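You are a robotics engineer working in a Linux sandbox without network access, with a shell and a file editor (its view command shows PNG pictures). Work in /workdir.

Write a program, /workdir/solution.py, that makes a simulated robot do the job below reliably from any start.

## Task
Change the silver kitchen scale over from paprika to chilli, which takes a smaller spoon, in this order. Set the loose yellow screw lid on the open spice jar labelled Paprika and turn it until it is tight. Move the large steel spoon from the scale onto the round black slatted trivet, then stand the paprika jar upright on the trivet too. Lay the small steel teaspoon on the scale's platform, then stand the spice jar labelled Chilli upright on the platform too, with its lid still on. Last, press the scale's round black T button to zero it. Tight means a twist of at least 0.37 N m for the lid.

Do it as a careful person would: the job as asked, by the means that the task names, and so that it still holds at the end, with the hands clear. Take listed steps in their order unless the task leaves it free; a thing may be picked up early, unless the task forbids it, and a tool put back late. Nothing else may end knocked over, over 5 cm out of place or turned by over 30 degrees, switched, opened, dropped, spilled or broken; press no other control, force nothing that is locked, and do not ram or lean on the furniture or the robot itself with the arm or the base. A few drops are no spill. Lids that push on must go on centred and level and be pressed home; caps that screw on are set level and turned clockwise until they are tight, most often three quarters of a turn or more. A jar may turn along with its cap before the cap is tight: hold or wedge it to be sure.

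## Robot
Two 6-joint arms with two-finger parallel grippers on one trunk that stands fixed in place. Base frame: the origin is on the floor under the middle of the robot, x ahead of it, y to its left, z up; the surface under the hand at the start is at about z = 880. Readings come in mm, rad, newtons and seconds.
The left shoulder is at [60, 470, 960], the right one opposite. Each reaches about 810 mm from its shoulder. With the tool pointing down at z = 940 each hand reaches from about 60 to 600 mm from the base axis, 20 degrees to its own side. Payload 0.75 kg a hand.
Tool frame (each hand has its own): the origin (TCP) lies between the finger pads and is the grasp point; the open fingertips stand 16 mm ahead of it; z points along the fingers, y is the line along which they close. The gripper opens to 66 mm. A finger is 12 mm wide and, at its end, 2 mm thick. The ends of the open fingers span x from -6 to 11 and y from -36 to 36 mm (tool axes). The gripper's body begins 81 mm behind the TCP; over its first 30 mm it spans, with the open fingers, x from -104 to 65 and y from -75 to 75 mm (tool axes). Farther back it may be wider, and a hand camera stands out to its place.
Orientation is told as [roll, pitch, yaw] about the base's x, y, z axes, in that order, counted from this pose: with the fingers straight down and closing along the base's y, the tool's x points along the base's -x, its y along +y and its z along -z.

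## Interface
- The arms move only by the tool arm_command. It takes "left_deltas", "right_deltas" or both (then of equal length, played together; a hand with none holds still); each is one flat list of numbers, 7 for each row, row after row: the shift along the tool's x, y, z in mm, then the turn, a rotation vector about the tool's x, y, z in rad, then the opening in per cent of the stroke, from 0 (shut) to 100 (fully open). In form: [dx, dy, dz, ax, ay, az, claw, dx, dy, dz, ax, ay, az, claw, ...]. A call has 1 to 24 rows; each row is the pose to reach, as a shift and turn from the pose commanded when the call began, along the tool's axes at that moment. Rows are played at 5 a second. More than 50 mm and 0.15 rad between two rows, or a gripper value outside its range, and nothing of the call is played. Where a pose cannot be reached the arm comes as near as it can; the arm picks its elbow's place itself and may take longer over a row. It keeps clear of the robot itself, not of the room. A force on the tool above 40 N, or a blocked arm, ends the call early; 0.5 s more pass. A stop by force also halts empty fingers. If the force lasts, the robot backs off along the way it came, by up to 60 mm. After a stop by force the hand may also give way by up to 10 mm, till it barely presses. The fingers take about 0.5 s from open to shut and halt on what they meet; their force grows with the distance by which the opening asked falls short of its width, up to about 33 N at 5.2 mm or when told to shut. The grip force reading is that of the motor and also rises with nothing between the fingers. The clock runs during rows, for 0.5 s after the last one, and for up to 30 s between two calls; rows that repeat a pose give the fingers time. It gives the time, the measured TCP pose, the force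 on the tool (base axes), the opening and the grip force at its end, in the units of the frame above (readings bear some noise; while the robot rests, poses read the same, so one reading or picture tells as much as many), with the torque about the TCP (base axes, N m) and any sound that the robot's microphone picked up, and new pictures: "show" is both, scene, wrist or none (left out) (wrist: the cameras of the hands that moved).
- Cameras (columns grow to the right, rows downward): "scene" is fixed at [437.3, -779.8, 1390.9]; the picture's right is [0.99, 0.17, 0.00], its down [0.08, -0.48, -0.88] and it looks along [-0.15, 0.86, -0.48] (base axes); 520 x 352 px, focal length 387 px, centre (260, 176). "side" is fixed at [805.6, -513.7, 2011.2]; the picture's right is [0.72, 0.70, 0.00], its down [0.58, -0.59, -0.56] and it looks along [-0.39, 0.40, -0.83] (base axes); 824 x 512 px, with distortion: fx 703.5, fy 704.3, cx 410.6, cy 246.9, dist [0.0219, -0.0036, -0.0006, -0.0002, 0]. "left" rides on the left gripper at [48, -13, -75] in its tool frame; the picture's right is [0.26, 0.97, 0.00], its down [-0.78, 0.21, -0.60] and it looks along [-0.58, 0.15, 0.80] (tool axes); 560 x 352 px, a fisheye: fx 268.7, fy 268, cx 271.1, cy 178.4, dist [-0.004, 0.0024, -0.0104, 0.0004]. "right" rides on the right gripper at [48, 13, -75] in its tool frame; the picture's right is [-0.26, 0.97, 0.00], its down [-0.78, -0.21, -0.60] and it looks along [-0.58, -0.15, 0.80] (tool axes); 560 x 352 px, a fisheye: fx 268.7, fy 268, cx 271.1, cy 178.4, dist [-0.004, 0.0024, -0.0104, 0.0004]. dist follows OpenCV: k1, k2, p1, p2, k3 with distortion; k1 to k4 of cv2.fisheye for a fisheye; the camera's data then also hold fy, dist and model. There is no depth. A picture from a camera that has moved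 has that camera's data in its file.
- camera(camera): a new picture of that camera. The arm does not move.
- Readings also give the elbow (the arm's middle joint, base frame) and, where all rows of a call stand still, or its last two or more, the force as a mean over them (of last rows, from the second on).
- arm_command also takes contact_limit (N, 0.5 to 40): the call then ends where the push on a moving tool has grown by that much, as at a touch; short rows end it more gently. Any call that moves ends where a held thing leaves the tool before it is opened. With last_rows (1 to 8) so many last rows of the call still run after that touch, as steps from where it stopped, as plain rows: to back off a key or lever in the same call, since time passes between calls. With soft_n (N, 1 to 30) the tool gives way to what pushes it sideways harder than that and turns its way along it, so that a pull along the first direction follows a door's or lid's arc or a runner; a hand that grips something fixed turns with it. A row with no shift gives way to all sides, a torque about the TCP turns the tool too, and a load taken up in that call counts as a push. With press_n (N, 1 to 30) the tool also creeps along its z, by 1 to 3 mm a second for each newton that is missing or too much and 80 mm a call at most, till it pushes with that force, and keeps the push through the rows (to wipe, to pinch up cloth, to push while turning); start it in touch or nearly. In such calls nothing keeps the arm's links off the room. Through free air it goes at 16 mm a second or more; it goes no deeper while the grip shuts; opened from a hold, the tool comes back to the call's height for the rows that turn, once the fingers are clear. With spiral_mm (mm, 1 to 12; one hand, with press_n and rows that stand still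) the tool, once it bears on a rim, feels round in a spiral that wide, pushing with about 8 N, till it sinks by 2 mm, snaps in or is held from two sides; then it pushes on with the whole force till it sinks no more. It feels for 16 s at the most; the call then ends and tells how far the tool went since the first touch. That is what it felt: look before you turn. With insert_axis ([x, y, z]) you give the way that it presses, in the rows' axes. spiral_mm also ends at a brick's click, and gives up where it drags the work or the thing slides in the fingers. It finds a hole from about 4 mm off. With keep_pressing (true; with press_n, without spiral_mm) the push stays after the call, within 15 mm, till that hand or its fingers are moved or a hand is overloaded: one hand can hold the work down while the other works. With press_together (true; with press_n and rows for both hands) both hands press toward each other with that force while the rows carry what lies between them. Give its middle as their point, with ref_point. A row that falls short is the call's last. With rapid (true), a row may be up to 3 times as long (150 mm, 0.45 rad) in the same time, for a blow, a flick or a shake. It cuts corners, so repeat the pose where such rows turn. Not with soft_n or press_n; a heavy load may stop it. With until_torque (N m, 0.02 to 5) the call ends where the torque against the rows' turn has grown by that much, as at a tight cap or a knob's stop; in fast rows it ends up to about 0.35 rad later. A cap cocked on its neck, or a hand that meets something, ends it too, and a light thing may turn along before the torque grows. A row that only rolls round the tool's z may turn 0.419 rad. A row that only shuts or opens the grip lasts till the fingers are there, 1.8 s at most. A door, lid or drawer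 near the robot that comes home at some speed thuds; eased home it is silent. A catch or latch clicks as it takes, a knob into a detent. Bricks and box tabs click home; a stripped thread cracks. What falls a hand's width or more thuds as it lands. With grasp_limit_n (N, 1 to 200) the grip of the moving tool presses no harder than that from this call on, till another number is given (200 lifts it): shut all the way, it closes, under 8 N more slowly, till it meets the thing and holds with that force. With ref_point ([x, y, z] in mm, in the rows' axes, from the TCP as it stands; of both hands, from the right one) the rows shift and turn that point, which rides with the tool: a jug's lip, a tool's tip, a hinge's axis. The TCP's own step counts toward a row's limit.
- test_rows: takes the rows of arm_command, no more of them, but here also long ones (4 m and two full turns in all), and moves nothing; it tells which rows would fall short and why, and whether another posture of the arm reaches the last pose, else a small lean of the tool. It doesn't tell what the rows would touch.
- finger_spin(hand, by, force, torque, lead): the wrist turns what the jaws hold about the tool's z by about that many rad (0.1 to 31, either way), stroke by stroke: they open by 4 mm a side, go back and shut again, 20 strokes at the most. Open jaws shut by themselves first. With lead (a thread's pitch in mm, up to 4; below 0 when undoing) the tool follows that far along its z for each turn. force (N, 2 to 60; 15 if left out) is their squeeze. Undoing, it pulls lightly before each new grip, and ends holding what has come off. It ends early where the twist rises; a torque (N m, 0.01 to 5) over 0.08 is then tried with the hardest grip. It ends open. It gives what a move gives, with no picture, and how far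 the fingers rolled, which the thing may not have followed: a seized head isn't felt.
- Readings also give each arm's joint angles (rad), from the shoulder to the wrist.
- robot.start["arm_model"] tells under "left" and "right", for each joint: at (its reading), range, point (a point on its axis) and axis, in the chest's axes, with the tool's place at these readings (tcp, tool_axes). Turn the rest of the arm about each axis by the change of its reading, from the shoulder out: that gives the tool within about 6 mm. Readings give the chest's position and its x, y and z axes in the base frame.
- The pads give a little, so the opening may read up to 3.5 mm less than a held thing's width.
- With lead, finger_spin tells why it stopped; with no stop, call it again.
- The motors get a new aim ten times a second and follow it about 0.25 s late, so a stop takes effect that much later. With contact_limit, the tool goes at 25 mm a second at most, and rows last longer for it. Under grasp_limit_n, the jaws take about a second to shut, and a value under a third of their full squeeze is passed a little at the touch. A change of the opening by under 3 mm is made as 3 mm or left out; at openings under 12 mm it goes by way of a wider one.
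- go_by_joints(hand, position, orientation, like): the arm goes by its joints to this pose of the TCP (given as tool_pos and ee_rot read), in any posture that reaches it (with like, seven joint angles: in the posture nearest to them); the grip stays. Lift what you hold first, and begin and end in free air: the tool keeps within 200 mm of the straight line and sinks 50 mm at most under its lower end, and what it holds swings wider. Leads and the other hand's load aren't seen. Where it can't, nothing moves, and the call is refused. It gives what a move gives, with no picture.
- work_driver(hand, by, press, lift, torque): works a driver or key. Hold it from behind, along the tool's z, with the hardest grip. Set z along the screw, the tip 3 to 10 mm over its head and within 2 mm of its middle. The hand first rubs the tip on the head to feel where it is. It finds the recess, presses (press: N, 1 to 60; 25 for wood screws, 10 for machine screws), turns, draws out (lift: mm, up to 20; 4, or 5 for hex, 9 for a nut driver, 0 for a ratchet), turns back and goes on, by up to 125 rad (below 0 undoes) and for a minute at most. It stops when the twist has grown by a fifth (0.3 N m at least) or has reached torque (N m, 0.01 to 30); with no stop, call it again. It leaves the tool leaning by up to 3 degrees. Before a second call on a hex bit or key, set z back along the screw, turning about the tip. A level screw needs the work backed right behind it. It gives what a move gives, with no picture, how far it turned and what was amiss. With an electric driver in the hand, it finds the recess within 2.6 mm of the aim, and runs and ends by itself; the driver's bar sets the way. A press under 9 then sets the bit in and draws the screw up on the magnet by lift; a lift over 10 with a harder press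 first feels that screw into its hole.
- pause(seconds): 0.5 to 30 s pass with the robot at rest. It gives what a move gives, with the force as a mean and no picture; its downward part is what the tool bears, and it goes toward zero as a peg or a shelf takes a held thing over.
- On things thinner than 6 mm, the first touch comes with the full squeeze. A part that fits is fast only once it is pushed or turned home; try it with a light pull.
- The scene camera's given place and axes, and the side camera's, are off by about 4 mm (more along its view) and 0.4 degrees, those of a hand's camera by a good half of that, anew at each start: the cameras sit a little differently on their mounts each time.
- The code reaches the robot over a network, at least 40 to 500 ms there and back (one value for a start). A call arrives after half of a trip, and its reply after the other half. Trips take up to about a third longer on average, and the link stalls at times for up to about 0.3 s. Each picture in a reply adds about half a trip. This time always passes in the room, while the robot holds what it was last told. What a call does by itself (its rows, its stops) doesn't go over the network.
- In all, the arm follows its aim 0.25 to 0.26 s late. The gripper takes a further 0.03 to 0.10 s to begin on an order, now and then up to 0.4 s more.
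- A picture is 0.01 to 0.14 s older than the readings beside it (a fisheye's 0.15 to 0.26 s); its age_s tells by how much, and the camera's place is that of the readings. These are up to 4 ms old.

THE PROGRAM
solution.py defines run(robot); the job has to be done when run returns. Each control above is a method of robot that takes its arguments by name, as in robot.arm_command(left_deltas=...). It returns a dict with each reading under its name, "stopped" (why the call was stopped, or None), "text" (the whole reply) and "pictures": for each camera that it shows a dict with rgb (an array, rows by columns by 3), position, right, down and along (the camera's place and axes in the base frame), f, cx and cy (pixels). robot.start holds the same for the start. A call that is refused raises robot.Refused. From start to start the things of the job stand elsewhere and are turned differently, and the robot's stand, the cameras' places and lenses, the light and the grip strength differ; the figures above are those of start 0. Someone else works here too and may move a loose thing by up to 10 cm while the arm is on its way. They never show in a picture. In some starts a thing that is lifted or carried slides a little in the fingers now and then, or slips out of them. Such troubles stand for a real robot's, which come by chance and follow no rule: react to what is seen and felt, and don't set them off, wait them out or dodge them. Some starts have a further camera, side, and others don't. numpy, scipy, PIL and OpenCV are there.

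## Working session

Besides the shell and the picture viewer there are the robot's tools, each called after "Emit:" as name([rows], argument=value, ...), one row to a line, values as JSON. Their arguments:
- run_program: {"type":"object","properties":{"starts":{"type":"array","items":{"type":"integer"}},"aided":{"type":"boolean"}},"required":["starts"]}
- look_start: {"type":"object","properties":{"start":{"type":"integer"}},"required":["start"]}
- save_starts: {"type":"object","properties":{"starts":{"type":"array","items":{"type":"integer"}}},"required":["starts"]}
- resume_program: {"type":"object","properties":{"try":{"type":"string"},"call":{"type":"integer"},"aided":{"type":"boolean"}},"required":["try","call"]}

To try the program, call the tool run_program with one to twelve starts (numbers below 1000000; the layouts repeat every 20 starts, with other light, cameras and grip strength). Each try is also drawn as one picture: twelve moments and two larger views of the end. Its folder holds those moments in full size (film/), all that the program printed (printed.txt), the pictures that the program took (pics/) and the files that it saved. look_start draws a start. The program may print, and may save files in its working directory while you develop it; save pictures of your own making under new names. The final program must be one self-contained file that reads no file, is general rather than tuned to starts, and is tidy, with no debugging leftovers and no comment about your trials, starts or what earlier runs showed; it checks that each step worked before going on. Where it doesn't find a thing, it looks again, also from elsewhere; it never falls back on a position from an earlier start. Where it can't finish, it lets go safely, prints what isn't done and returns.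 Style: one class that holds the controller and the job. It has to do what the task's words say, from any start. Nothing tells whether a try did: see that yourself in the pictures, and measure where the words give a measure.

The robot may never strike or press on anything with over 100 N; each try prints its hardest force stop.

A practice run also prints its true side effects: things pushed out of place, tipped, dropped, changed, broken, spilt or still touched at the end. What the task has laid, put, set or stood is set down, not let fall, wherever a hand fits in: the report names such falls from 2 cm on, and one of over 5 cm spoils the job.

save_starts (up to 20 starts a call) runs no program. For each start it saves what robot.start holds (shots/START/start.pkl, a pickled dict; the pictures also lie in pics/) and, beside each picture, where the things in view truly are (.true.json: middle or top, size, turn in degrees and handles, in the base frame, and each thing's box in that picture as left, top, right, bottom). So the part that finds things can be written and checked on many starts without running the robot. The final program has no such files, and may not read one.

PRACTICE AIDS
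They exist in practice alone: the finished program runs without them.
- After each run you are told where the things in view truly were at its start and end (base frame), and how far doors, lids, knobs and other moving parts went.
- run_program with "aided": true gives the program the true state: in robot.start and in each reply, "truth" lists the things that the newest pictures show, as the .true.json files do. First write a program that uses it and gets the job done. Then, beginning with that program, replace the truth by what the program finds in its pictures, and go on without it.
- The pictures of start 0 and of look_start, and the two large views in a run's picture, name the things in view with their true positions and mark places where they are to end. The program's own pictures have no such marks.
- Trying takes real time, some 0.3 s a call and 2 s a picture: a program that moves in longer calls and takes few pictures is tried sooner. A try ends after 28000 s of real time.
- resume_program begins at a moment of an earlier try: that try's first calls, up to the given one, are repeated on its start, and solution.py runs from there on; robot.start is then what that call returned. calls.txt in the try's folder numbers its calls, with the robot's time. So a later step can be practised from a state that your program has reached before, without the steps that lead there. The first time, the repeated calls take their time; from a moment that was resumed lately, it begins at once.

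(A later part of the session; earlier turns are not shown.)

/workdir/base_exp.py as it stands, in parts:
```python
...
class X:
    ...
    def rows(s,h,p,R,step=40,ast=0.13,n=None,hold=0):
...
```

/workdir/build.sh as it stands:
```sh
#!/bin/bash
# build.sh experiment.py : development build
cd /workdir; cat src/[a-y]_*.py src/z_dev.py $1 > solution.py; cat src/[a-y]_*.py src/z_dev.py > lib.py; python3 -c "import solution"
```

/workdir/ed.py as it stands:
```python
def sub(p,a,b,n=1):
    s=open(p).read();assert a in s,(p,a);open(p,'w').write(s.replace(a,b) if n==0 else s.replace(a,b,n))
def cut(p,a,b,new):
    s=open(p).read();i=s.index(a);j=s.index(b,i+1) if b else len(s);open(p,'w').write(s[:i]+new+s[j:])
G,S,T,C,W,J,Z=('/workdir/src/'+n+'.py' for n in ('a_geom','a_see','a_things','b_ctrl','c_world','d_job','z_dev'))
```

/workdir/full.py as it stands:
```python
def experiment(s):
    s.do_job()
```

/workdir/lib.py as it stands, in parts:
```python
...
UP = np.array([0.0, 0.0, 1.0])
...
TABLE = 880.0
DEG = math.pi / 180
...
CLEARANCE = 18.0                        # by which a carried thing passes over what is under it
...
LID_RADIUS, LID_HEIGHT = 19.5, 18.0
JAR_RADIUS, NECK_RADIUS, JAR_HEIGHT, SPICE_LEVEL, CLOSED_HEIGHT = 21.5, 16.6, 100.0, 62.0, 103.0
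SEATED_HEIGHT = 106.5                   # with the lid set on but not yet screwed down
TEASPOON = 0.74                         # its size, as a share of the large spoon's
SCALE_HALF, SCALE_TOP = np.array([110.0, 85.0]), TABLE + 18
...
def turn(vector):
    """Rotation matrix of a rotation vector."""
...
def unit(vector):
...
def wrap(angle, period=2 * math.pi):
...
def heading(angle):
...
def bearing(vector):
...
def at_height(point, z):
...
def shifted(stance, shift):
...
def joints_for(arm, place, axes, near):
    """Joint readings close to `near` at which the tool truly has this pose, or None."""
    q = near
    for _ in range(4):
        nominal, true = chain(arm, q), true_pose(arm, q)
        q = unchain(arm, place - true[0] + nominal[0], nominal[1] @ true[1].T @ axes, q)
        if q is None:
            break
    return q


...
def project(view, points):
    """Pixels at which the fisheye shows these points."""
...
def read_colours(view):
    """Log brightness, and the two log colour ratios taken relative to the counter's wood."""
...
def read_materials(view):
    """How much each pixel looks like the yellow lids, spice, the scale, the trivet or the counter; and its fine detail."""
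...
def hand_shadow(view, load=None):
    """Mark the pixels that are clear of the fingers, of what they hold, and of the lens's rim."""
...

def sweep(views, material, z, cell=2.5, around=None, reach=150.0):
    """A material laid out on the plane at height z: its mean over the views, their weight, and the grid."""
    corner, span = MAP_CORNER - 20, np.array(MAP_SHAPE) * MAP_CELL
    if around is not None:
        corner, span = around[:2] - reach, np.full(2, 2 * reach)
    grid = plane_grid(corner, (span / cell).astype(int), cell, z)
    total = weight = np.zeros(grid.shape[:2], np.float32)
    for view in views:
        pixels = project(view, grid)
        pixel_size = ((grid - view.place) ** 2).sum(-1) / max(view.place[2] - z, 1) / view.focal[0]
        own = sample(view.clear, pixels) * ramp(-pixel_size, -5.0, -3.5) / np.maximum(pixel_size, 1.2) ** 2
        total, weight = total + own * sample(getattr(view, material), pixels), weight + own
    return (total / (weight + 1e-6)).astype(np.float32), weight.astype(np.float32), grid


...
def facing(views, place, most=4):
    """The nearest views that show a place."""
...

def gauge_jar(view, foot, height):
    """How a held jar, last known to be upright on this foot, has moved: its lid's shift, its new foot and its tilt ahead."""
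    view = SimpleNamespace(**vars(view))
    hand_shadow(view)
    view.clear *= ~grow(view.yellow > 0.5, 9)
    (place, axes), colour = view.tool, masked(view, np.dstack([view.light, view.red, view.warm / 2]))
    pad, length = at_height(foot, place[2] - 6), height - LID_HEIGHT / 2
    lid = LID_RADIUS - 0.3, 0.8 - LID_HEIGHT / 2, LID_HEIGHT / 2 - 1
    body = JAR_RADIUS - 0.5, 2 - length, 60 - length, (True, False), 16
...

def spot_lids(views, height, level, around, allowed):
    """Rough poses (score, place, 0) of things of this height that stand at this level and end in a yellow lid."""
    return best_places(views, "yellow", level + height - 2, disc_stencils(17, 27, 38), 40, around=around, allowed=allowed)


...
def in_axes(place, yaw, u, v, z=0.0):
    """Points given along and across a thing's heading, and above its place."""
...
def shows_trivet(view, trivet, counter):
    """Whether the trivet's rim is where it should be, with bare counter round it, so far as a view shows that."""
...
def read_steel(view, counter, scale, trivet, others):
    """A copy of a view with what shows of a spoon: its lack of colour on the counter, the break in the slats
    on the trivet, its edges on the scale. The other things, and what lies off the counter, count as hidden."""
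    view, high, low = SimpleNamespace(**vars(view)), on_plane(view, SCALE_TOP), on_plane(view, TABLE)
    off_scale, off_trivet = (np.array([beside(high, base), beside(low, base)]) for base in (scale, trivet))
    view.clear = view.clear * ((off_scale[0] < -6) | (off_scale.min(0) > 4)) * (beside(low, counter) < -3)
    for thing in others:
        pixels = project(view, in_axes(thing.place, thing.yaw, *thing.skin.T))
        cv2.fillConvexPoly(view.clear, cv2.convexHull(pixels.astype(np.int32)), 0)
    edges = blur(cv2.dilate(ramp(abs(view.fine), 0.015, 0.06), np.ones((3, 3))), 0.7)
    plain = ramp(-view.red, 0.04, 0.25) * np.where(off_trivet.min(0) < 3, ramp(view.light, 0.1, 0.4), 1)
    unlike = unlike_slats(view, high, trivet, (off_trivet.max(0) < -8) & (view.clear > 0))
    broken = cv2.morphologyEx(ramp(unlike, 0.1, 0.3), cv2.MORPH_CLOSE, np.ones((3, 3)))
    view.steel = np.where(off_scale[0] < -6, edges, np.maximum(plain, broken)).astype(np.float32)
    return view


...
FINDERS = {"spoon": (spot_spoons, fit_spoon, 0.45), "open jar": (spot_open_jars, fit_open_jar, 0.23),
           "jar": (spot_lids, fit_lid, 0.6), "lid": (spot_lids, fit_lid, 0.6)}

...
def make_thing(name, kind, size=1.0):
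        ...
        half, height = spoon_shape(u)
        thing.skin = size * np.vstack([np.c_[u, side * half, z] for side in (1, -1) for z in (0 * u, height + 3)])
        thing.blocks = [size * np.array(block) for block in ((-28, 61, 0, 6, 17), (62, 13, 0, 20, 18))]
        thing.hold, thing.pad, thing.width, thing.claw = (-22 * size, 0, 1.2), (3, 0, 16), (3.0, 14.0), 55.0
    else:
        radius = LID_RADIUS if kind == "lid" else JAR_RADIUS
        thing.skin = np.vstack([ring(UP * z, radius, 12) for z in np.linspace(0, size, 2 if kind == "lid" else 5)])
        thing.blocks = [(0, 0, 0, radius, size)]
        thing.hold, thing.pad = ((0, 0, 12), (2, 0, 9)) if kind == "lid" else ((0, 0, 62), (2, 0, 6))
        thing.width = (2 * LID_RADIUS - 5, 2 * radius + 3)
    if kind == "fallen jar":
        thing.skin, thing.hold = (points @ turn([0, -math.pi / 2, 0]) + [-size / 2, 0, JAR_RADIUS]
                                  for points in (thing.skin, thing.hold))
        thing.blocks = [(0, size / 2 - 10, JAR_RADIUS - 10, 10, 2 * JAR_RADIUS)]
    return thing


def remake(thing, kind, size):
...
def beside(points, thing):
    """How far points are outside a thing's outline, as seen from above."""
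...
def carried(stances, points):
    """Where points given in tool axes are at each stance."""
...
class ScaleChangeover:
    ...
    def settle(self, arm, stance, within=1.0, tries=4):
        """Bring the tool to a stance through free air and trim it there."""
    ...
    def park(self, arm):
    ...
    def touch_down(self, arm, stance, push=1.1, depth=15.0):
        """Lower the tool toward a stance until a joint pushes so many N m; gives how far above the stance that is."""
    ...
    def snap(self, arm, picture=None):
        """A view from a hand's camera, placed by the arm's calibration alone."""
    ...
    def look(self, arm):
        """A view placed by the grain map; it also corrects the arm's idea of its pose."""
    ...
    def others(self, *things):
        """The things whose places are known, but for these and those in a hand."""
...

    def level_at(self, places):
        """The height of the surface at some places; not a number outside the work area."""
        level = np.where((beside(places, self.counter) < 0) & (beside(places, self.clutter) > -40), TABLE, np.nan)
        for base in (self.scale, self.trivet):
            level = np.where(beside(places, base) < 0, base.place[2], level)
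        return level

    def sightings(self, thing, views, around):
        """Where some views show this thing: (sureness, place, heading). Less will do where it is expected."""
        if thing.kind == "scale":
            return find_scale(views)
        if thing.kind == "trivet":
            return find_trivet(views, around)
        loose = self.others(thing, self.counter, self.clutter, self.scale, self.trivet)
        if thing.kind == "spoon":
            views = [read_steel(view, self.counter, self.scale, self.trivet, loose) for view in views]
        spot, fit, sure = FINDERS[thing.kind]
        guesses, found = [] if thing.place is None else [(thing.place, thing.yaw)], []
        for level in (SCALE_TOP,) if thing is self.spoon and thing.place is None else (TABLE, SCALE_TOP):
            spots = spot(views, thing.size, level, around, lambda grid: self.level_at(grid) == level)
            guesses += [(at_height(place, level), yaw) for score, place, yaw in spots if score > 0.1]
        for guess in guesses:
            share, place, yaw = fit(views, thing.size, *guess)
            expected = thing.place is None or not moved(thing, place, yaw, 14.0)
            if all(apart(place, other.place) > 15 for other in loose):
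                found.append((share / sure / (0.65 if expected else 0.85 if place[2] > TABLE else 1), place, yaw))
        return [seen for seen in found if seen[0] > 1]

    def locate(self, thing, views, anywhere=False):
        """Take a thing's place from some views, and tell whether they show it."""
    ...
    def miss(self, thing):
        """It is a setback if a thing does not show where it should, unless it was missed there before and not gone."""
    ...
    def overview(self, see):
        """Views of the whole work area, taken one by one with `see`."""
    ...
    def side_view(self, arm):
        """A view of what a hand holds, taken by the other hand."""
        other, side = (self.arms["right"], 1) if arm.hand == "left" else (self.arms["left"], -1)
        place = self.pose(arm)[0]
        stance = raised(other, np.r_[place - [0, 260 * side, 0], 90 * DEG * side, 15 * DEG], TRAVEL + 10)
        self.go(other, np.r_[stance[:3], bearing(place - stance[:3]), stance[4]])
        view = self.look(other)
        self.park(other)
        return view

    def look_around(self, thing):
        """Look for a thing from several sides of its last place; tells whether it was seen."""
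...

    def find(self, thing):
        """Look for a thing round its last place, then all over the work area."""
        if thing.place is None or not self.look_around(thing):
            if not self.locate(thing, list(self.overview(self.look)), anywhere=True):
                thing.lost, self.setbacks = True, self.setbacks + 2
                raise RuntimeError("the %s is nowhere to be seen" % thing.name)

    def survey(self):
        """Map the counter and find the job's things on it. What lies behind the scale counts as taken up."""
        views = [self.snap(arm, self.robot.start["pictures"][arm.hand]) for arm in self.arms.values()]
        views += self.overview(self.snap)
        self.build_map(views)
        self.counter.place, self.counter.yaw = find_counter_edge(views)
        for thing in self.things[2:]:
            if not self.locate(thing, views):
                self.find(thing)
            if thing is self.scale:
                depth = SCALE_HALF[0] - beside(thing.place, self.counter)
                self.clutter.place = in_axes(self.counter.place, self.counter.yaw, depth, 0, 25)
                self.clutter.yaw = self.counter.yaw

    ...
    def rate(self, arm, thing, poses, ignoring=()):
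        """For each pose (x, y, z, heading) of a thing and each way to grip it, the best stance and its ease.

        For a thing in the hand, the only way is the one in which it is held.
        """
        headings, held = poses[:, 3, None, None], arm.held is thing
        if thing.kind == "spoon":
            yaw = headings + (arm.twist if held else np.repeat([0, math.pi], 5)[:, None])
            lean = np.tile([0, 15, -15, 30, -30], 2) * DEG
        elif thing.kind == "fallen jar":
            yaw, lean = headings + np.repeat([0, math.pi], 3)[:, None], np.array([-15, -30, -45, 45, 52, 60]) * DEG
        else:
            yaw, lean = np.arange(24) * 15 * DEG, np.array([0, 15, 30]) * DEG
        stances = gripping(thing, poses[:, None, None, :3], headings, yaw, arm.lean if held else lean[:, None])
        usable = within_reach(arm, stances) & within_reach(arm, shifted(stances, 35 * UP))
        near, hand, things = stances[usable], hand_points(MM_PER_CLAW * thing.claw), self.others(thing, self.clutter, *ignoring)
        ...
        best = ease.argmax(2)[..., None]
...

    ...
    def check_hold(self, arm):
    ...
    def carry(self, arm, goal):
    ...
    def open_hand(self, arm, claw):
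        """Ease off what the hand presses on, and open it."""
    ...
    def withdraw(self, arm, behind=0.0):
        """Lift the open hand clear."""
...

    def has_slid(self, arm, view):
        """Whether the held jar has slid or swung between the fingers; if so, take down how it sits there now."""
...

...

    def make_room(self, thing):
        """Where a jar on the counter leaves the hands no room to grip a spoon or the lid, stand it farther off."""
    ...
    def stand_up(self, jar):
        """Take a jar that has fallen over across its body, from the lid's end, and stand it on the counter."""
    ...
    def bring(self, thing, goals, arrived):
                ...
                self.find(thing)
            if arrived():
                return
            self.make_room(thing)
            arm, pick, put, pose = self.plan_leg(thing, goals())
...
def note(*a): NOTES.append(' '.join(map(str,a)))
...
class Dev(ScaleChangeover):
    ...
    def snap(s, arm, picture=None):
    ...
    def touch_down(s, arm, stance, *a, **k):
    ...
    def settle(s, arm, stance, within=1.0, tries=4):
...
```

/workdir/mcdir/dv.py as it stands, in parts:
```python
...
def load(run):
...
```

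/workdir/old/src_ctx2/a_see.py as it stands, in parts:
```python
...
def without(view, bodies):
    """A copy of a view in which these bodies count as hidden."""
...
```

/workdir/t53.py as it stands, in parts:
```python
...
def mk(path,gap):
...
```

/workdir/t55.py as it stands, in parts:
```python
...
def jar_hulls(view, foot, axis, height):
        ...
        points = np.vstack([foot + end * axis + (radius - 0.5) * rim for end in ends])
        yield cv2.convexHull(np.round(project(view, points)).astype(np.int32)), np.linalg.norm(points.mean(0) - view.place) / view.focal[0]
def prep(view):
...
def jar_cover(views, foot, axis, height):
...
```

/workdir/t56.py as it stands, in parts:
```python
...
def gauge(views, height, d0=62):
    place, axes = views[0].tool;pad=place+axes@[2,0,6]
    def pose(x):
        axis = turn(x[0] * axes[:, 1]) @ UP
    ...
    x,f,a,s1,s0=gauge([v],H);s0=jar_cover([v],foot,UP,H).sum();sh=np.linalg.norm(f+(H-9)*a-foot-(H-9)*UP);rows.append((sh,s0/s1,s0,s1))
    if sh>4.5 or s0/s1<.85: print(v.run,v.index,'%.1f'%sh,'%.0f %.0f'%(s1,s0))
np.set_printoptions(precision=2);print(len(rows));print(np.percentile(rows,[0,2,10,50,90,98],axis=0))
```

```bash
cd /workdir; python3 - <<'E'
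s=open('t55.py').read()
s=s.replace("np.linalg.norm(points.mean(0) - view.place) / view.focal[0]","view.size_")
open('t55.py','w').write(s)
s=open('t56.py').read()
s=s.replace("    def pose(x):","    for w in views: w.size_=np.linalg.norm(pad-w.place)/w.focal[0]\n    def pose(x):")
s=s.replace("if sh>4.5 or s0/s1<.85","if sh>6")
open('t56.py','w').write(s)
E
python3 t56.py 0.35
```

```text
401 22 true  -12 both  -11.0 own  -14.0 foot err [-4.9 -1.5  0.2] [77.  -0.8] own lid err [-2.7  0.9 -0. ] 763 116
401 28 true    0 both    1.0 own   -6.0 foot err [-4.5 -1.2  0.9] [89.8  0. ] own lid err [-3.9 -0.2  0.1] 879 143
401 34 true   31 both   31.0 own   28.0 foot err [-6.3  0.4 -0.6] [73.2 -0.8] own lid err [-4.8  1.1 -0.5] 957 619
401 40 true  -11 both   -8.0 own  -18.0 foot err [-3.4  0.9 -2.4] [83.  0.] own lid err [-3.2  0.5  1.5] 652 -65
401 46 true   12 both   11.0 own   -2.0 foot err [-2.5  2.  -1. ] [87.5  0. ] own lid err [-4.9 -0.9  1. ] 952 413
401 52 true  -24 both  -26.0 own  -27.0 foot err [-7.4 -1.6  1.5] [90.5  0. ] own lid err [-5.8  0.3 -0.6] 620 -81
401 62 true  -32 both  -32.0 own  -32.0 foot err [-4.5  0.2  0.9] [57.5  0. ] own lid err [-3.9 -0.5 -0. ] 1130 482
401 68 true   31 both   32.0 own   32.0 foot err [-5.9  1.7  1.5] [67.2 -0.8] own lid err [-5.2  0.9  0.6] 1033 596
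407 20 true  -24 both  -23.0 own  -61.0 foot err [2.6 1.5 1.4] [95.8 -0.8] own lid err [-14.4 -15.3  17.7] 777 385
407 26 true    1 both   -2.0 own   -4.0 foot err [ 4.7  5.8 -0.5] [91.2  0. ] own lid err [ 2.6 -0.5 -0.8] 880 135
407 32 true  -24 both  -26.0 own  -24.0 foot err [1.7 1.8 1.4] [90.5  0. ] own lid err [-0.1  2.2 -0.5] 753 -23
407 42 true   12 both   15.0 own   10.0 foot err [ 2.6 -2.9  0.3] [88.2  0. ] own lid err [ 2.7 -0.3  0.2] 811 92
407 48 true   25 both   26.0 own   26.0 foot err [-0.1  0.7 -0.2] [63.5  0. ] own lid err [-0.4  1.9 -0.8] 1453 673
407 54 true  -31 both  -33.0 own  -40.0 foot err [3.2 1.7 1.6] [61.2  0. ] own lid err [-0.5 10.6 -0.6] 350 177
407 60 true  -11 both   -9.0 own  -10.0 foot err [ 3.2 -2.8 -0.2] [61.2  0. ] own lid err [3.4 0.8 0.3] 1423 1211
407 66 true   12 both   10.0 own   11.0 foot err [ 1.2  2.7 -0.9] [62.8  0. ] own lid err [-1.1  2.6 -1.4] 1502 1274
414 22 true   12 both   10.0 own   10.0 foot err [8.1 1.1 0.2] [60.5  0. ] own lid err [ 4.9 -2.2 -0. ] 1692 1355
414 28 true    0 both   -2.0 own  -16.0 foot err [6.5 1.3 1.7] [85.2 -1.5] own lid err [ 4.7 -1.9 -0.3] 978 259
414 34 true  -32 both  -36.0 own  -36.0 foot err [10.2 -4.   4.2] [86.  0.] own lid err [ 6.2 -0.4 -0.2] 645 88
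414 40 true  -11 both  -12.0 own  -11.0 foot err [4.7 0.2 1.2] [68.  0.] own lid err [ 5.9 -0.2 -0.4] 1289 806
414 46 true  -25 both  -25.0 own  -25.0 foot err [ 5.3 -2.1  1. ] [60.5  0. ] own lid err [ 4.8 -2.4  0.8] 1297 720
414 52 true  -25 both  -31.0 own  -33.0 foot err [ 8.8 -2.9  7.7] [57.5  0. ] own lid err [2.7 5.  2.6] 1042 423
414 58 true    0 both    0.0 own    0.0 foot err [ 5.4 -0.1  0.2] [60.5  0. ] own lid err [ 5.4 -0.1  0.2] 1610 1567
414 64 true   16 both   16.0 own   15.0 foot err [ 4.7 -1.9  0.6] [62.  0.] own lid err [ 4.5 -1.4  0.9] 1570 1159
414 70 true    1 both   -4.0 own  -41.0 foot err [11.6 -6.  -0.6] [91.2 -0.8] own lid err [ 5.5  0.8 -0.9] 851 -141
012_start169 20 10.7 1245 952
018_start214 27 12.4 1118 865
018_start216 44 24.2 990 705
019_start306 36 17.2 888 161
92
[[   0.23    0.18  160.87  661.31]
 [   0.43    0.76  666.64  690.06]
 [   0.65    0.92  795.01  889.2 ]
 [   1.37    0.97 1269.82 1327.58]
 [   3.09    0.99 1509.74 1526.54]
 [  13.26    1.   1574.08 1609.36]]
```

```bash
cd /workdir; python3 - <<'E'
from ed import *
cut(S,'def gauge_jar(','def spot_lids','''def jar_cover(views, foot, axis, height, near):
    """In mm2 at the distance of `near`, how much a closed jar would cover of yellow and of red rather than of the counter."""
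    cover, angles = np.zeros(2), np.arange(20)[:, None] * math.pi / 10
    for view in views:
        side = unit(np.cross(axis, view.place - foot))
        rim = np.cos(angles) * side + np.sin(angles) * np.cross(axis, side)
        for part, (radius, *ends) in enumerate(((LID_RADIUS, height - LID_HEIGHT, height), (JAR_RADIUS, 0, 70))):
            pixels = project(view, np.vstack([foot + end * axis + (radius - 0.5) * rim for end in ends]))
            inside = cv2.fillConvexPoly(np.zeros(view.clear.shape, np.uint8), cv2.convexHull(pixels.round().astype(np.int32)), 1)
            area = cv2.countNonZero(inside) * (np.linalg.norm(near - view.place) / view.focal[0]) ** 2
            cover[part] += cv2.mean(view.marks[part], inside)[0] * area / len(views)
    return cover


def climb(score, guesses, steps):
    """From the best of some guesses, the way up to the highest score near it."""
    best = max(np.array(guesses, float), key=score)
    for share in np.repeat([1, 0.5, 0.25], 3):
        best = max([best, *(best + share * np.diag(steps)), *(best - share * np.diag(steps))], key=score)
    return best


def gauge_jar(views, height):
    """The foot of a jar held by the first view's hand, and its tilt ahead. It can slide and swing between the pads."""
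    place, axes = views[0].tool
    pad = place + axes @ JAR_PAD

    def pose(x):
        axis = turn(x[0] * axes[:, 1]) @ UP
        return pad - x[1] * axis + x[2] * np.cross(axes[:, 1], axis), axis

    x = climb(lambda x: jar_cover(views, *pose(x), height, pad).sum() - 2 * x[2] ** 2,
              [(tilt * DEG, length, 0) for tilt in range(-64, 65, 8) for length in range(50, 105, 6)], [4 * DEG, 3, 3])
    return pose(x)[0], x[0]


def fit_fallen_jar(views, height, place, yaw):
    """The jar (fit, middle, heading to the lid) that lies with its lid near to where it would be in this pose."""
    lid = in_axes(place, yaw, height / 2 - 9, 0, JAR_RADIUS)
    views = facing(views, lid)
    if not views:
        return 0.0, place, yaw

    def cover(x):
        return jar_cover(views, at_height(x, lid[2]) - (height - 9) * heading(x[2]), heading(x[2]), height, lid)

    x = climb(lambda x: cover(x).sum(), [(*lid[:2], yaw) for yaw in np.arange(24) * 15 * DEG], [4, 4, 5 * DEG])
    share = np.minimum(cover(x) / [500, 1000], 1).min()
    return share, at_height(x, place[2]) - (height / 2 - 9) * heading(x[2]), wrap(x[2])


def spot_fallen_jars(views, height, level, around, allowed):
    """Rough poses (score, middle, 0) of jars that lie at this level; only the lid's place is right."""
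    spots = spot_lids(views, JAR_RADIUS, level, around, allowed)
    return [(score, place - [height / 2 - 9, 0, 0], yaw) for score, place, yaw in spots]


''')
sub(S,'''def sweep(''','''def without(view, things):
    """A copy of a view in which some things count as hidden, with what speaks for a jar's lid and body in the rest."""
    view = SimpleNamespace(**{**vars(view), "clear": view.clear.copy()})
    for thing in things:
        pixels = project(view, in_axes(thing.place, thing.yaw, *thing.skin.T))
        cv2.fillConvexPoly(view.clear, cv2.convexHull(pixels.astype(np.int32)), 0)
    view.marks = view.clear * (view.yellow - 0.35), view.clear * (view.spice - 0.5 * view.counter)
    return view


def sweep(''')
sub(S,"view, high, low = SimpleNamespace(**vars(view)), on_plane","view, high, low = without(view, others), on_plane")
sub(S,'''    for thing in others:
        pixels = project(view, in_axes(thing.place, thing.yaw, *thing.skin.T))
        cv2.fillConvexPoly(view.clear, cv2.convexHull(pixels.astype(np.int32)), 0)
    edges''','    edges')
sub(S,'''"lid": (spot_lids, fit_lid, 0.6)}''','''"lid": (spot_lids, fit_lid, 0.6),
           "fallen jar": (spot_fallen_jars, fit_fallen_jar, 0.6)}''')
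sub(G,"TEASPOON = 0.74","JAR_PAD = (2.0, 0.0, 6.0)               # the point of the tool that a held jar's axis runs through\nTEASPOON = 0.74")
sub(T,"((0, 0, 62), (2, 0, 6))","((0, 0, 62), JAR_PAD)")
E
./build.sh full.py; cat > t57.py <<'E'
from dv import *
import sys
BODY=float(sys.argv[1])
def own(v):
    v=without(v,[]);hand_shadow(v);v=without(v,[]);v.marks=v.marks[0],v.marks[1]*BODY;return v
for r in ('030_start401','030_start407','030_start414'):
    D=load(r)
    for i,v in enumerate(D['views']):
        if v.tag=='side':
            o=D['views'][i-1];c,l,tilt=o.true;ax=unit(l-c);h=heading(bearing(o.tool[1][:,1])-math.pi/2);tt=np.sign(ax@h)*tilt;tf=c-50*ax
            w=without(v,[t for t in v.things[4:] if t.name!=o.held and t.place is not None and t.kind!='spoon'])
            t=time.time();f,a=gauge_jar([own(o),w],v.size);t=time.time()-t;f1,a1=gauge_jar([own(o)],v.size)
            print(r[-3:],i,'true %4d both %5.0f own %5.0f'%(tt,np.degrees(a)-tt,np.degrees(a1)-tt),'foot err',f-tf,'%.1fs'%t)
V=pickle.load(open('tmp/heldjars.pkl','rb'));rows=[]
for v in V:
    read_colours(v);read_materials(v);hand_shadow(v)
    p,R=v.tool;foot=p+R@v.load[:12].mean(0);H=np.linalg.norm(v.load[-12:].mean(0)-v.load[:12].mean(0))
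    f,a=gauge_jar([own(v)],H);sh=np.linalg.norm(f+(H-9)*turn(a*R[:,1])@UP-foot-(H-9)*UP);rows.append((sh,abs(a)/DEG))
    if sh>5: print(v.run,v.index,'%.1f'%sh,'%.0f'%np.degrees(a))
print(np.percentile(rows,[10,50,90,95],axis=0))
import t53
for p in ('runs/023_start405/pics/278_left','runs/026_start405/pics/277_left','runs/028_start405/pics/279_left','runs/027_start405/pics/278_left'):
    v=t53.mk(p,37.5 if '027' not in p else 42);pl,R=v.tool;foot=pl+R@[2,0,6]-62*UP
    f,t=gauge_jar([own(v)],103);print(p,f-foot,np.degrees(t),np.linalg.norm(f+94*turn(t*R[:,1])@UP-foot-94*UP))
E
python3 t57.py 0 > tmp/o0.txt & python3 t57.py 1 > tmp/o1.txt; wait; paste <(cut -c1-75 tmp/o0.txt) <(cut -c1-95 tmp/o1.txt) | head -25; tail -n +26 tmp/o0.txt; tail -n +26 tmp/o1.txt
```

```text
401 22 true  -12 both     1 own    -1 foot err [-4.9 -1.5  0.2] 0.4s	401 22 true  -12 both     1 own    -1 foot err [-4.9 -1.5  0.2] 0.4s
401 28 true    0 both     1 own    -6 foot err [-4.5 -1.2  0.9] 0.4s	401 28 true    0 both    -1 own    -2 foot err [-2.9  1.5  0.2] 0.4s
401 34 true   31 both     0 own     1 foot err [-6.3  0.4 -0.6] 0.4s	401 34 true   31 both     0 own     1 foot err [-6.3  0.4 -0.6] 0.3s
401 40 true  -11 both     3 own    -6 foot err [-3.5  1.  -1.7] 0.4s	401 40 true  -11 both     1 own    -3 foot err [-2.1 -1.4 -1.2] 0.3s
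401 46 true   12 both     2 own   -15 foot err [-4.7 -1.9 -0. ] 0.4s	401 46 true   12 both    -1 own     0 foot err [-2.5  2.  -1. ] 0.3s
401 52 true  -24 both    -2 own   -14 foot err [-7.4 -1.6  1.5] 0.7s	401 52 true  -24 both    -2 own    -4 foot err [-7.4 -1.6  1.5] 0.3s
401 62 true  -32 both     0 own    -5 foot err [-4.7 -0.1  1.5] 0.4s	401 62 true  -32 both    -2 own   -10 foot err [-2.8  3.1  2.2] 0.8s
401 68 true   31 both     1 own     0 foot err [-5.9  1.7  1.5] 0.4s	401 68 true   31 both     1 own     0 foot err [-5.9  1.7  1.5] 0.6s
407 20 true  -24 both     1 own   -48 foot err [2.6 1.5 1.4] 0.3s	407 20 true  -24 both    -0 own   -16 foot err [2.9 1.9 2.5] 0.4s
407 26 true    1 both    -5 own    -5 foot err [ 4.7  9.1 -1. ] 0.3s	407 26 true    1 both     0 own    -1 foot err [4.7 1.1 0.2] 0.4s
407 32 true  -24 both    -2 own    -5 foot err [1.7 1.8 1.4] 0.3s	407 32 true  -24 both    -2 own    -3 foot err [1.7 1.8 1.4] 0.4s
407 42 true   12 both     4 own     1 foot err [ 2.6 -3.9 -0.2] 0.3s	407 42 true   12 both     1 own    -1 foot err [ 2.6  0.8 -0.6] 0.4s
407 48 true   25 both     0 own     1 foot err [ 1.   1.4 -0. ] 0.2s	407 48 true   25 both     0 own     1 foot err [ 1.   1.4 -0. ] 0.3s
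407 54 true  -31 both    -1 own    -9 foot err [2.7 2.5 1. ] 0.2s	407 54 true  -31 both    -2 own    -5 foot err [3.5 1.2 2. ] 0.3s
407 60 true  -11 both     3 own     2 foot err [ 3.2 -3.9 -0.4] 0.3s	407 60 true  -11 both     2 own     0 foot err [ 3.2 -2.9  0.5] 0.2s
407 66 true   12 both    -4 own     0 foot err [ 3.7  4.1 -1.3] 0.3s	407 66 true   12 both     0 own     0 foot err [-0.7  1.6 -0.5] 0.2s
414 22 true   12 both    -2 own    -3 foot err [8.1 1.1 0.2] 0.4s	414 22 true   12 both    -1 own    -2 foot err [7.4 0.4 0.4] 0.3s
414 28 true    0 both    -2 own   -16 foot err [6.5 1.3 1.7] 0.4s	414 28 true    0 both    -2 own    -2 foot err [6.5 1.3 1.7] 0.3s
414 34 true  -32 both    -6 own   -28 foot err [11.7 -6.6  6.5] 0.4s	414 34 true  -32 both    -4 own    -1 foot err [10.2 -4.   4.2] 0.3s
414 40 true  -11 both     1 own    -0 foot err [ 3.6  2.1 -0. ] 0.4s	414 40 true  -11 both    -1 own    -1 foot err [4.7 0.2 1.2] 0.3s
414 46 true  -25 both     0 own    -7 foot err [ 5.3 -2.1  1. ] 0.4s	414 46 true  -25 both    -1 own    -7 foot err [ 6.1 -0.7  1.8] 0.3s
414 52 true  -25 both    -6 own   -15 foot err [ 9.4 -3.8  7.4] 0.4s	414 52 true  -25 both    -6 own   -15 foot err [ 8.8 -2.9  7.7] 0.3s
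414 58 true    0 both     0 own     0 foot err [ 5.4 -0.1  0.2] 0.4s	414 58 true    0 both     0 own     0 foot err [ 5.4 -0.1  0.2] 0.3s
414 64 true   16 both     0 own     0 foot err [ 4.7 -1.9  0.6] 0.4s	414 64 true   16 both     0 own    -1 foot err [ 4.7 -1.9  0.6] 0.3s
414 70 true    1 both    -3 own   -41 foot err [10.4 -3.9 -1.5] 0.4s	414 70 true    1 both    -3 own    -3 foot err [10.  -3.3 -1.5] 0.3s
012_start165 20 12.0 -8
012_start169 20 10.7 5
018_start214 27 11.3 6
018_start214 44 5.1 0
018_start216 44 25.8 -27
019_start306 36 16.6 -13
[[0.6 0. ]
 [1.4 1. ]
 [3.2 2. ]
 [7.6 5. ]]
runs/023_start405/pics/278_left [ 56.8 -54.1  -6.3] -49.00000000000001 39.29448198795432
runs/026_start405/pics/277_left [ -8.5   7.9 -20.2] 8.0 21.16245333244036
runs/028_start405/pics/279_left [ 28.4 -26.7 -18. ] -26.0 27.593004632868013
runs/027_start405/pics/278_left [ 1.6 -1.5 -1.5] -2.0 1.8543205429038643
012_start165 20 12.0 -8
012_start169 20 11.3 1
018_start214 27 11.0 1
018_start214 44 5.1 0
018_start218 20 5.7 1
019_start306 36 16.6 -13
[[0.6 0. ]
 [1.4 1. ]
 [2.8 2. ]
 [5.4 2. ]]
runs/023_start405/pics/278_left [ 54.6 -51.9  -9.7] -46.0 39.17654394164587
runs/026_start405/pics/277_left [ -8.5   7.9 -20.2] 8.0 21.16245333244036
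runs/028_start405/pics/279_left [ 28.4 -26.7 -18. ] -26.0 27.593004632868013
runs/027_start405/pics/278_left [ 1.6 -1.5 -1.5] -2.0 1.8543205429038643
```

```bash
cd /workdir; python3 - <<'E'
from ed import *
sub(S,'''    place, axes = views[0].tool
    pad = place + axes @ JAR_PAD
''','''    own, (place, axes) = SimpleNamespace(**vars(view)), view.tool
    hand_shadow(own)
    views, pad = [without(own, []), *side_views], place + axes @ JAR_PAD
''')
sub(S,'''def gauge_jar(views, height):
    """The foot of a jar held by the first view's hand, and its tilt ahead. It can slide and swing between the pads."""''',
'''def gauge_jar(view, height, *side_views):
    """The foot and the tilt ahead of a jar that the view's hand holds; it can slide and swing between the pads."""''')
sub(W,'''    def level_at(''','''    def loose(self, thing):
        return self.others(thing, self.counter, self.clutter, self.scale, self.trivet)

    def level_at(''')
sub(W,'''        loose = self.others(thing, self.counter, self.clutter, self.scale, self.trivet)
        if thing.kind == "spoon":
            views = [read_steel(view, self.counter, self.scale, self.trivet, loose) for view in views]
''','''        loose = self.loose(thing)
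        if thing.kind == "spoon":
            views = [read_steel(view, self.counter, self.scale, self.trivet, loose) for view in views]
        if thing.kind == "fallen jar":
            views = [without(view, loose) for view in views]
''')
cut(W,'    def find(self','    def survey','''    def find(self, thing):
        """Look for a thing round its last place, then all over the work area, where a closed jar may also lie fallen."""
        if thing.place is not None and self.look_around(thing):
            return
        views = list(self.overview(self.look))
        if thing.kind in ("jar", "fallen jar"):
            for kind in ("jar", "fallen jar"):
                remake(thing, kind, thing.size)
                if self.locate(thing, views, anywhere=True):
                    return
            remake(thing, "jar", thing.size)
        elif self.locate(thing, views, anywhere=True):
            return
        thing.lost, self.setbacks = True, self.setbacks + 2
        raise RuntimeError("the %s is nowhere to be seen" % thing.name)

''')
sub(W,'''        view = self.look(other)
        self.park(other)
        return view
''','''        view = self.look(other)
        self.park(other)
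        return without(view, self.loose(arm.held))
''')
cut(W,'    def has_slid','    def make_room','''    def sits_well(self, arm, view):
        """Whether a held jar's lid is where it should be between the fingers; for other things the gap tells enough."""
        self.check_hold(arm)
        if arm.held.kind != "jar":
            return True
        (place, axes), (foot, tilt) = view.tool, gauge_jar(view, arm.held.size)
        shift = foot + turn(tilt * axes[:, 1]) @ UP * arm.held.size - place - axes @ arm.load[-12:].mean(0)
        note('    slid %.1f tilt %.1f' % (np.linalg.norm(shift), np.degrees(tilt)))
        return np.linalg.norm(shift) < 6.5

    def take_as_it_sits(self, arm, view, pose):
        """See from two sides how a jar has slid or swung in the hand; gives a stance that stands it upright at a pose."""
        jar, (place, axes), lean = arm.held, view.tool, self.stance(arm)[4]
        foot, tilt = gauge_jar(view, jar.size, self.side_view(arm))
        note('    REGAUGED', axes.T @ (foot - place), '%.1f' % np.degrees(tilt))
        arm.load, arm.lean = (foot + jar.skin @ turn(tilt * axes[:, 1]).T - place) @ axes, lean + tilt
        stances, ease = self.rate(arm, jar, pose[None])
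        if not np.isfinite(ease[0, 0]):
            raise RuntimeError("the hand has no room to stand the %s upright" % jar.name)
        return stances[0, 0]

    def put(self, arm, stance, pose):
        """Carry the held thing to a pose, make sure of it and of what it is to rest on, and set it down."""
        thing = arm.held
        for tries_left in (3, 2, 1, 0):
            stance = shifted(stance, (in_axes(pose[:3], pose[3], *thing.skin.T) - carried(stance, arm.load)).mean(0))
            self.carry(arm, stance)
            view = self.look(arm)
            if self.sits_well(arm, view) or not tries_left:
                if beside(pose[:3], self.trivet) < 0 and not shows_trivet(view, self.trivet, self.counter):
                    self.miss(self.trivet)
                self.settle(arm, shifted(stance, CLEARANCE * UP), 2.0)
                self.touch_down(arm, stance, depth=-1.0 if thing.kind == "spoon" else 15.0)
                if thing.kind != "jar" or not tries_left or self.sits_well(arm, view := self.snap(arm)):
                    break
            stance = self.take_as_it_sits(arm, view, pose)
        self.let_go(arm, pose)

    def let_go(self, arm, pose):
        """Let go of a thing that has been set down at a pose, and see where it has come to rest."""
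        thing = arm.held
        thing.place, thing.yaw, thing.lost = pose[:3], pose[3], True
        self.open_hand(arm, thing.claw)
        self.withdraw(arm, 45 * (thing.kind == "spoon"))
        views = [self.look(arm)]
        if beside(thing.place, self.trivet) < 0:
            self.locate(self.trivet, views)
        if not self.locate(thing, views):
            self.find(thing)

''')
sub(W,'''            if arrived():
                return
''','''            if thing.kind == "fallen jar":
                self.stand_up(thing)
                continue
            if arrived():
                return
''')
sub(W,'''        for _ in range(4):
            if thing.lost:
                self.find(thing)
            if thing.kind''','''        for _ in range(5):
            if thing.lost:
                self.find(thing)
            if thing.kind''')
E
./build.sh full.py; grep -n "set_down\|has_slid" src/*.py; cat > t58.py <<'E'
from dv import *
import sys
# fallen-jar finder on logged views
for r in sys.argv[1:]:
    D=load(r);V=D['views']
    idx=[i for i,v in enumerate(V) if v.tag=='fallen']
    for grp in [idx[k:k+3] for k in range(0,len(idx),3)]:
        T=[t for t in V[grp[0]].truth if t['name'] in('spice jar','lid') and t['tilt']>60]
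        c=np.array([t for t in T if t['name']=='spice jar'][0]['centre']);l=np.array([t for t in T if t['name']=='lid'][0]['centre']);lev=TABLE if c[2]<910 else SCALE_TOP
        oth=[t for t in V[grp[0]].things[4:] if t.name!='chilli jar' and t.place is not None]
        for g in [grp]+[[i] for i in grp]:
            vs=[without(V[i],oth) for i in g];t=time.time()
            out=[]
            for sc,p,y in spot_fallen_jars(vs,103.,lev,c,None):
                if sc>.1:
                    f,pl,yaw=fit_fallen_jar(vs,103.,at_height(p,lev),y);cv=jar_cover(facing(vs,pl),pl+21.5*UP-51.5*heading(yaw),heading(yaw),103.,pl+21.5*UP)
                    out.append('%.2f fit %.2f %s err %s %.0f'%(sc,f,cv.round(),(pl-c-1.5*unit(l-c))[:2],np.degrees(wrap(yaw-bearing(l-c)))))
            print(r[-3:],g,out,'%.1fs'%(time.time()-t))
E
python3 t58.py 029_start408 029_start410
```

```text
408 [12, 13, 14] ['0.71 fit 0.71 [350. 759.] err [ 0.2 -1.1] 3', '0.40 fit 0.64 [302. 677.] err [-2.1  0. ] -5', '0.37 fit 0.56 [281. 721.] err [-1.6 -2.4] 6'] 0.5s
408 [12] ['0.74 fit 0.72 [353. 684.] err [ 0.2 -1.1] 3', '0.40 fit 0.63 [327. 557.] err [-3.7 -2.8] -7', '0.39 fit 0.59 [278. 637.] err [-1.9 -2.8] 8'] 0.1s
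408 [13] ['0.73 fit 0.58 [251. 886.] err [ 0.1 -0.1] 0', '0.37 fit 0.37 [157. 827.] err [-3.1 -0.9] 6', '0.37 fit 0.56 [236. 619.] err [-6.2  2.2] -7'] 0.2s
408 [14] ['0.77 fit 0.70 [484. 751.] err [ 0.4 -1.1] 1', '0.44 fit 0.48 [252. 652.] err [2.1 0.5] -10', '0.40 fit 0.70 [490. 753.] err [ 0.9 -1.1] 1'] 0.2s
408 [21, 22, 23] ['0.55 fit 0.47 [ 221. 2143.] err [1.  0.5] -1', '0.37 fit 0.34 [ 156. 2093.] err [0.5 1.8] -7', '0.28 fit 0.26 [ 125. 2115.] err [-2.3  2.4] 4'] 0.6s
408 [21] ['0.57 fit 0.42 [ 187. 2281.] err [1.  0.5] -1', '0.39 fit 0.25 [ 108. 2204.] err [0.7 2.6] -8', '0.29 fit 0.22 [  97. 2238.] err [-1.4  1.3] 5'] 0.2s
408 [22] ['0.60 fit 0.41 [ 172. 1758.] err [0.5 1.5] -1', '0.37 fit 0.17 [  71. 1617.] err [1.4 3.8] -11', '0.32 fit -0.02 [ -10. 1732.] err [-4.1  1.1] 8'] 0.2s
408 [23] ['0.58 fit 0.64 [ 326. 2396.] err [ 0.  -0.5] -1', '0.36 fit 0.60 [ 294. 2387.] err [0.3 0.2] -5', '0.31 fit 0.38 [ 199. 2343.] err [-2.6  0.6] 8'] 0.2s
410 [12, 13, 14] ['0.60 fit 0.55 [272. 518.] err [-2.8  4.8] -1', '0.35 fit 0.56 [265. 525.] err [-2.5  6. ] 1', '0.30 fit 0.47 [235. 502.] err [-4.6  5. ] -4'] 0.6s
410 [12] ['0.64 fit 0.52 [298. 505.] err [-2.5  6. ] 1', '0.41 fit 0.54 [299. 497.] err [-3.5  5.5] 1', '0.33 fit 0.54 [282. 498.] err [-2.4  5.3] 3'] 0.2s
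410 [13] ['0.59 fit 0.45 [316. 468.] err [-4.   4.9] -2', '0.46 fit 0.38 [275. 374.] err [-9.5  7.9] 14', '0.30 fit 0.43 [281. 463.] err [-6.1  6. ] -4'] 0.2s
410 [14] ['0.67 fit 0.44 [188. 606.] err [-3.8  2.8] -1', '0.38 fit 0.33 [137. 592.] err [-2.3  0.6] 4', '0.30 fit 0.31 [138. 578.] err [-4.8  4.6] -5'] 0.2s
```

```bash
cd /workdir && ls && wc -l src/*.py && cat build.sh final.sh ed.py
```

```text
base_exp.py
build.sh
dev.py
dv.py
e10.py
e3.py
e4.py
e5.py
e6.py
e7.py
e8.py
e9.py
ed.py
exp1.py
exp2.py
final.sh
full.py
lib.py
mc.py
mcdir
mont.py
ms.py
old
pics
reg.py
rep.py
runs
sheet.py
shots
solution.py
src
start0
summ.py
t1.py
t10.py
t11.py
t12.py
t13.py
t14.py
t15.py
t16.py
t2.py
t20.py
t21.py
t22.py
t23.py
t24.py
t25.py
t26.py
t27.py
t28.py
t29.py
t3.py
t30.py
t31.py
t32.py
t33.py
t34.py
t35.py
t36.py
t37.py
t4.py
t40.py
t41.py
t42.py
t43.py
t44.py
t45.py
t46.py
t47.py
t48.py
t49.py
t5.py
t50.py
t51.py
t52.py
t53.py
t54.py
t55.py
t56.py
t57.py
t58.py
t6.py
t7.py
t8.py
t9.py
tmp
vs.py
   407 src/a_geom.py
   457 src/a_see.py
   152 src/a_things.py
   249 src/b_ctrl.py
   409 src/c_world.py
   241 src/d_job.py
    59 src/z_dev.py
  1974 total
#!/bin/bash
# build.sh experiment.py : development build
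cd /workdir; cat src/[a-y]_*.py src/z_dev.py $1 > solution.py; cat src/[a-y]_*.py src/z_dev.py > lib.py; python3 -c "import solution"
#!/bin/bash
cd /workdir; (cat src/[a-y]_*.py | grep -vE '^\s*note\('; printf '\n\ndef run(robot):\n    ScaleChangeover(robot).do_job()\n') > solution.py; python3 -c "import solution"; grep -c 'note(' solution.py; wc -l solution.py
def sub(p,a,b,n=1):
    s=open(p).read();assert a in s,(p,a);open(p,'w').write(s.replace(a,b) if n==0 else s.replace(a,b,n))
def cut(p,a,b,new):
    s=open(p).read();i=s.index(a);j=s.index(b,i+1) if b else len(s);open(p,'w').write(s[:i]+new+s[j:])
G,S,T,C,W,J,Z=('/workdir/src/'+n+'.py' for n in ('a_geom','a_see','a_things','b_ctrl','c_world','d_job','z_dev'))
```

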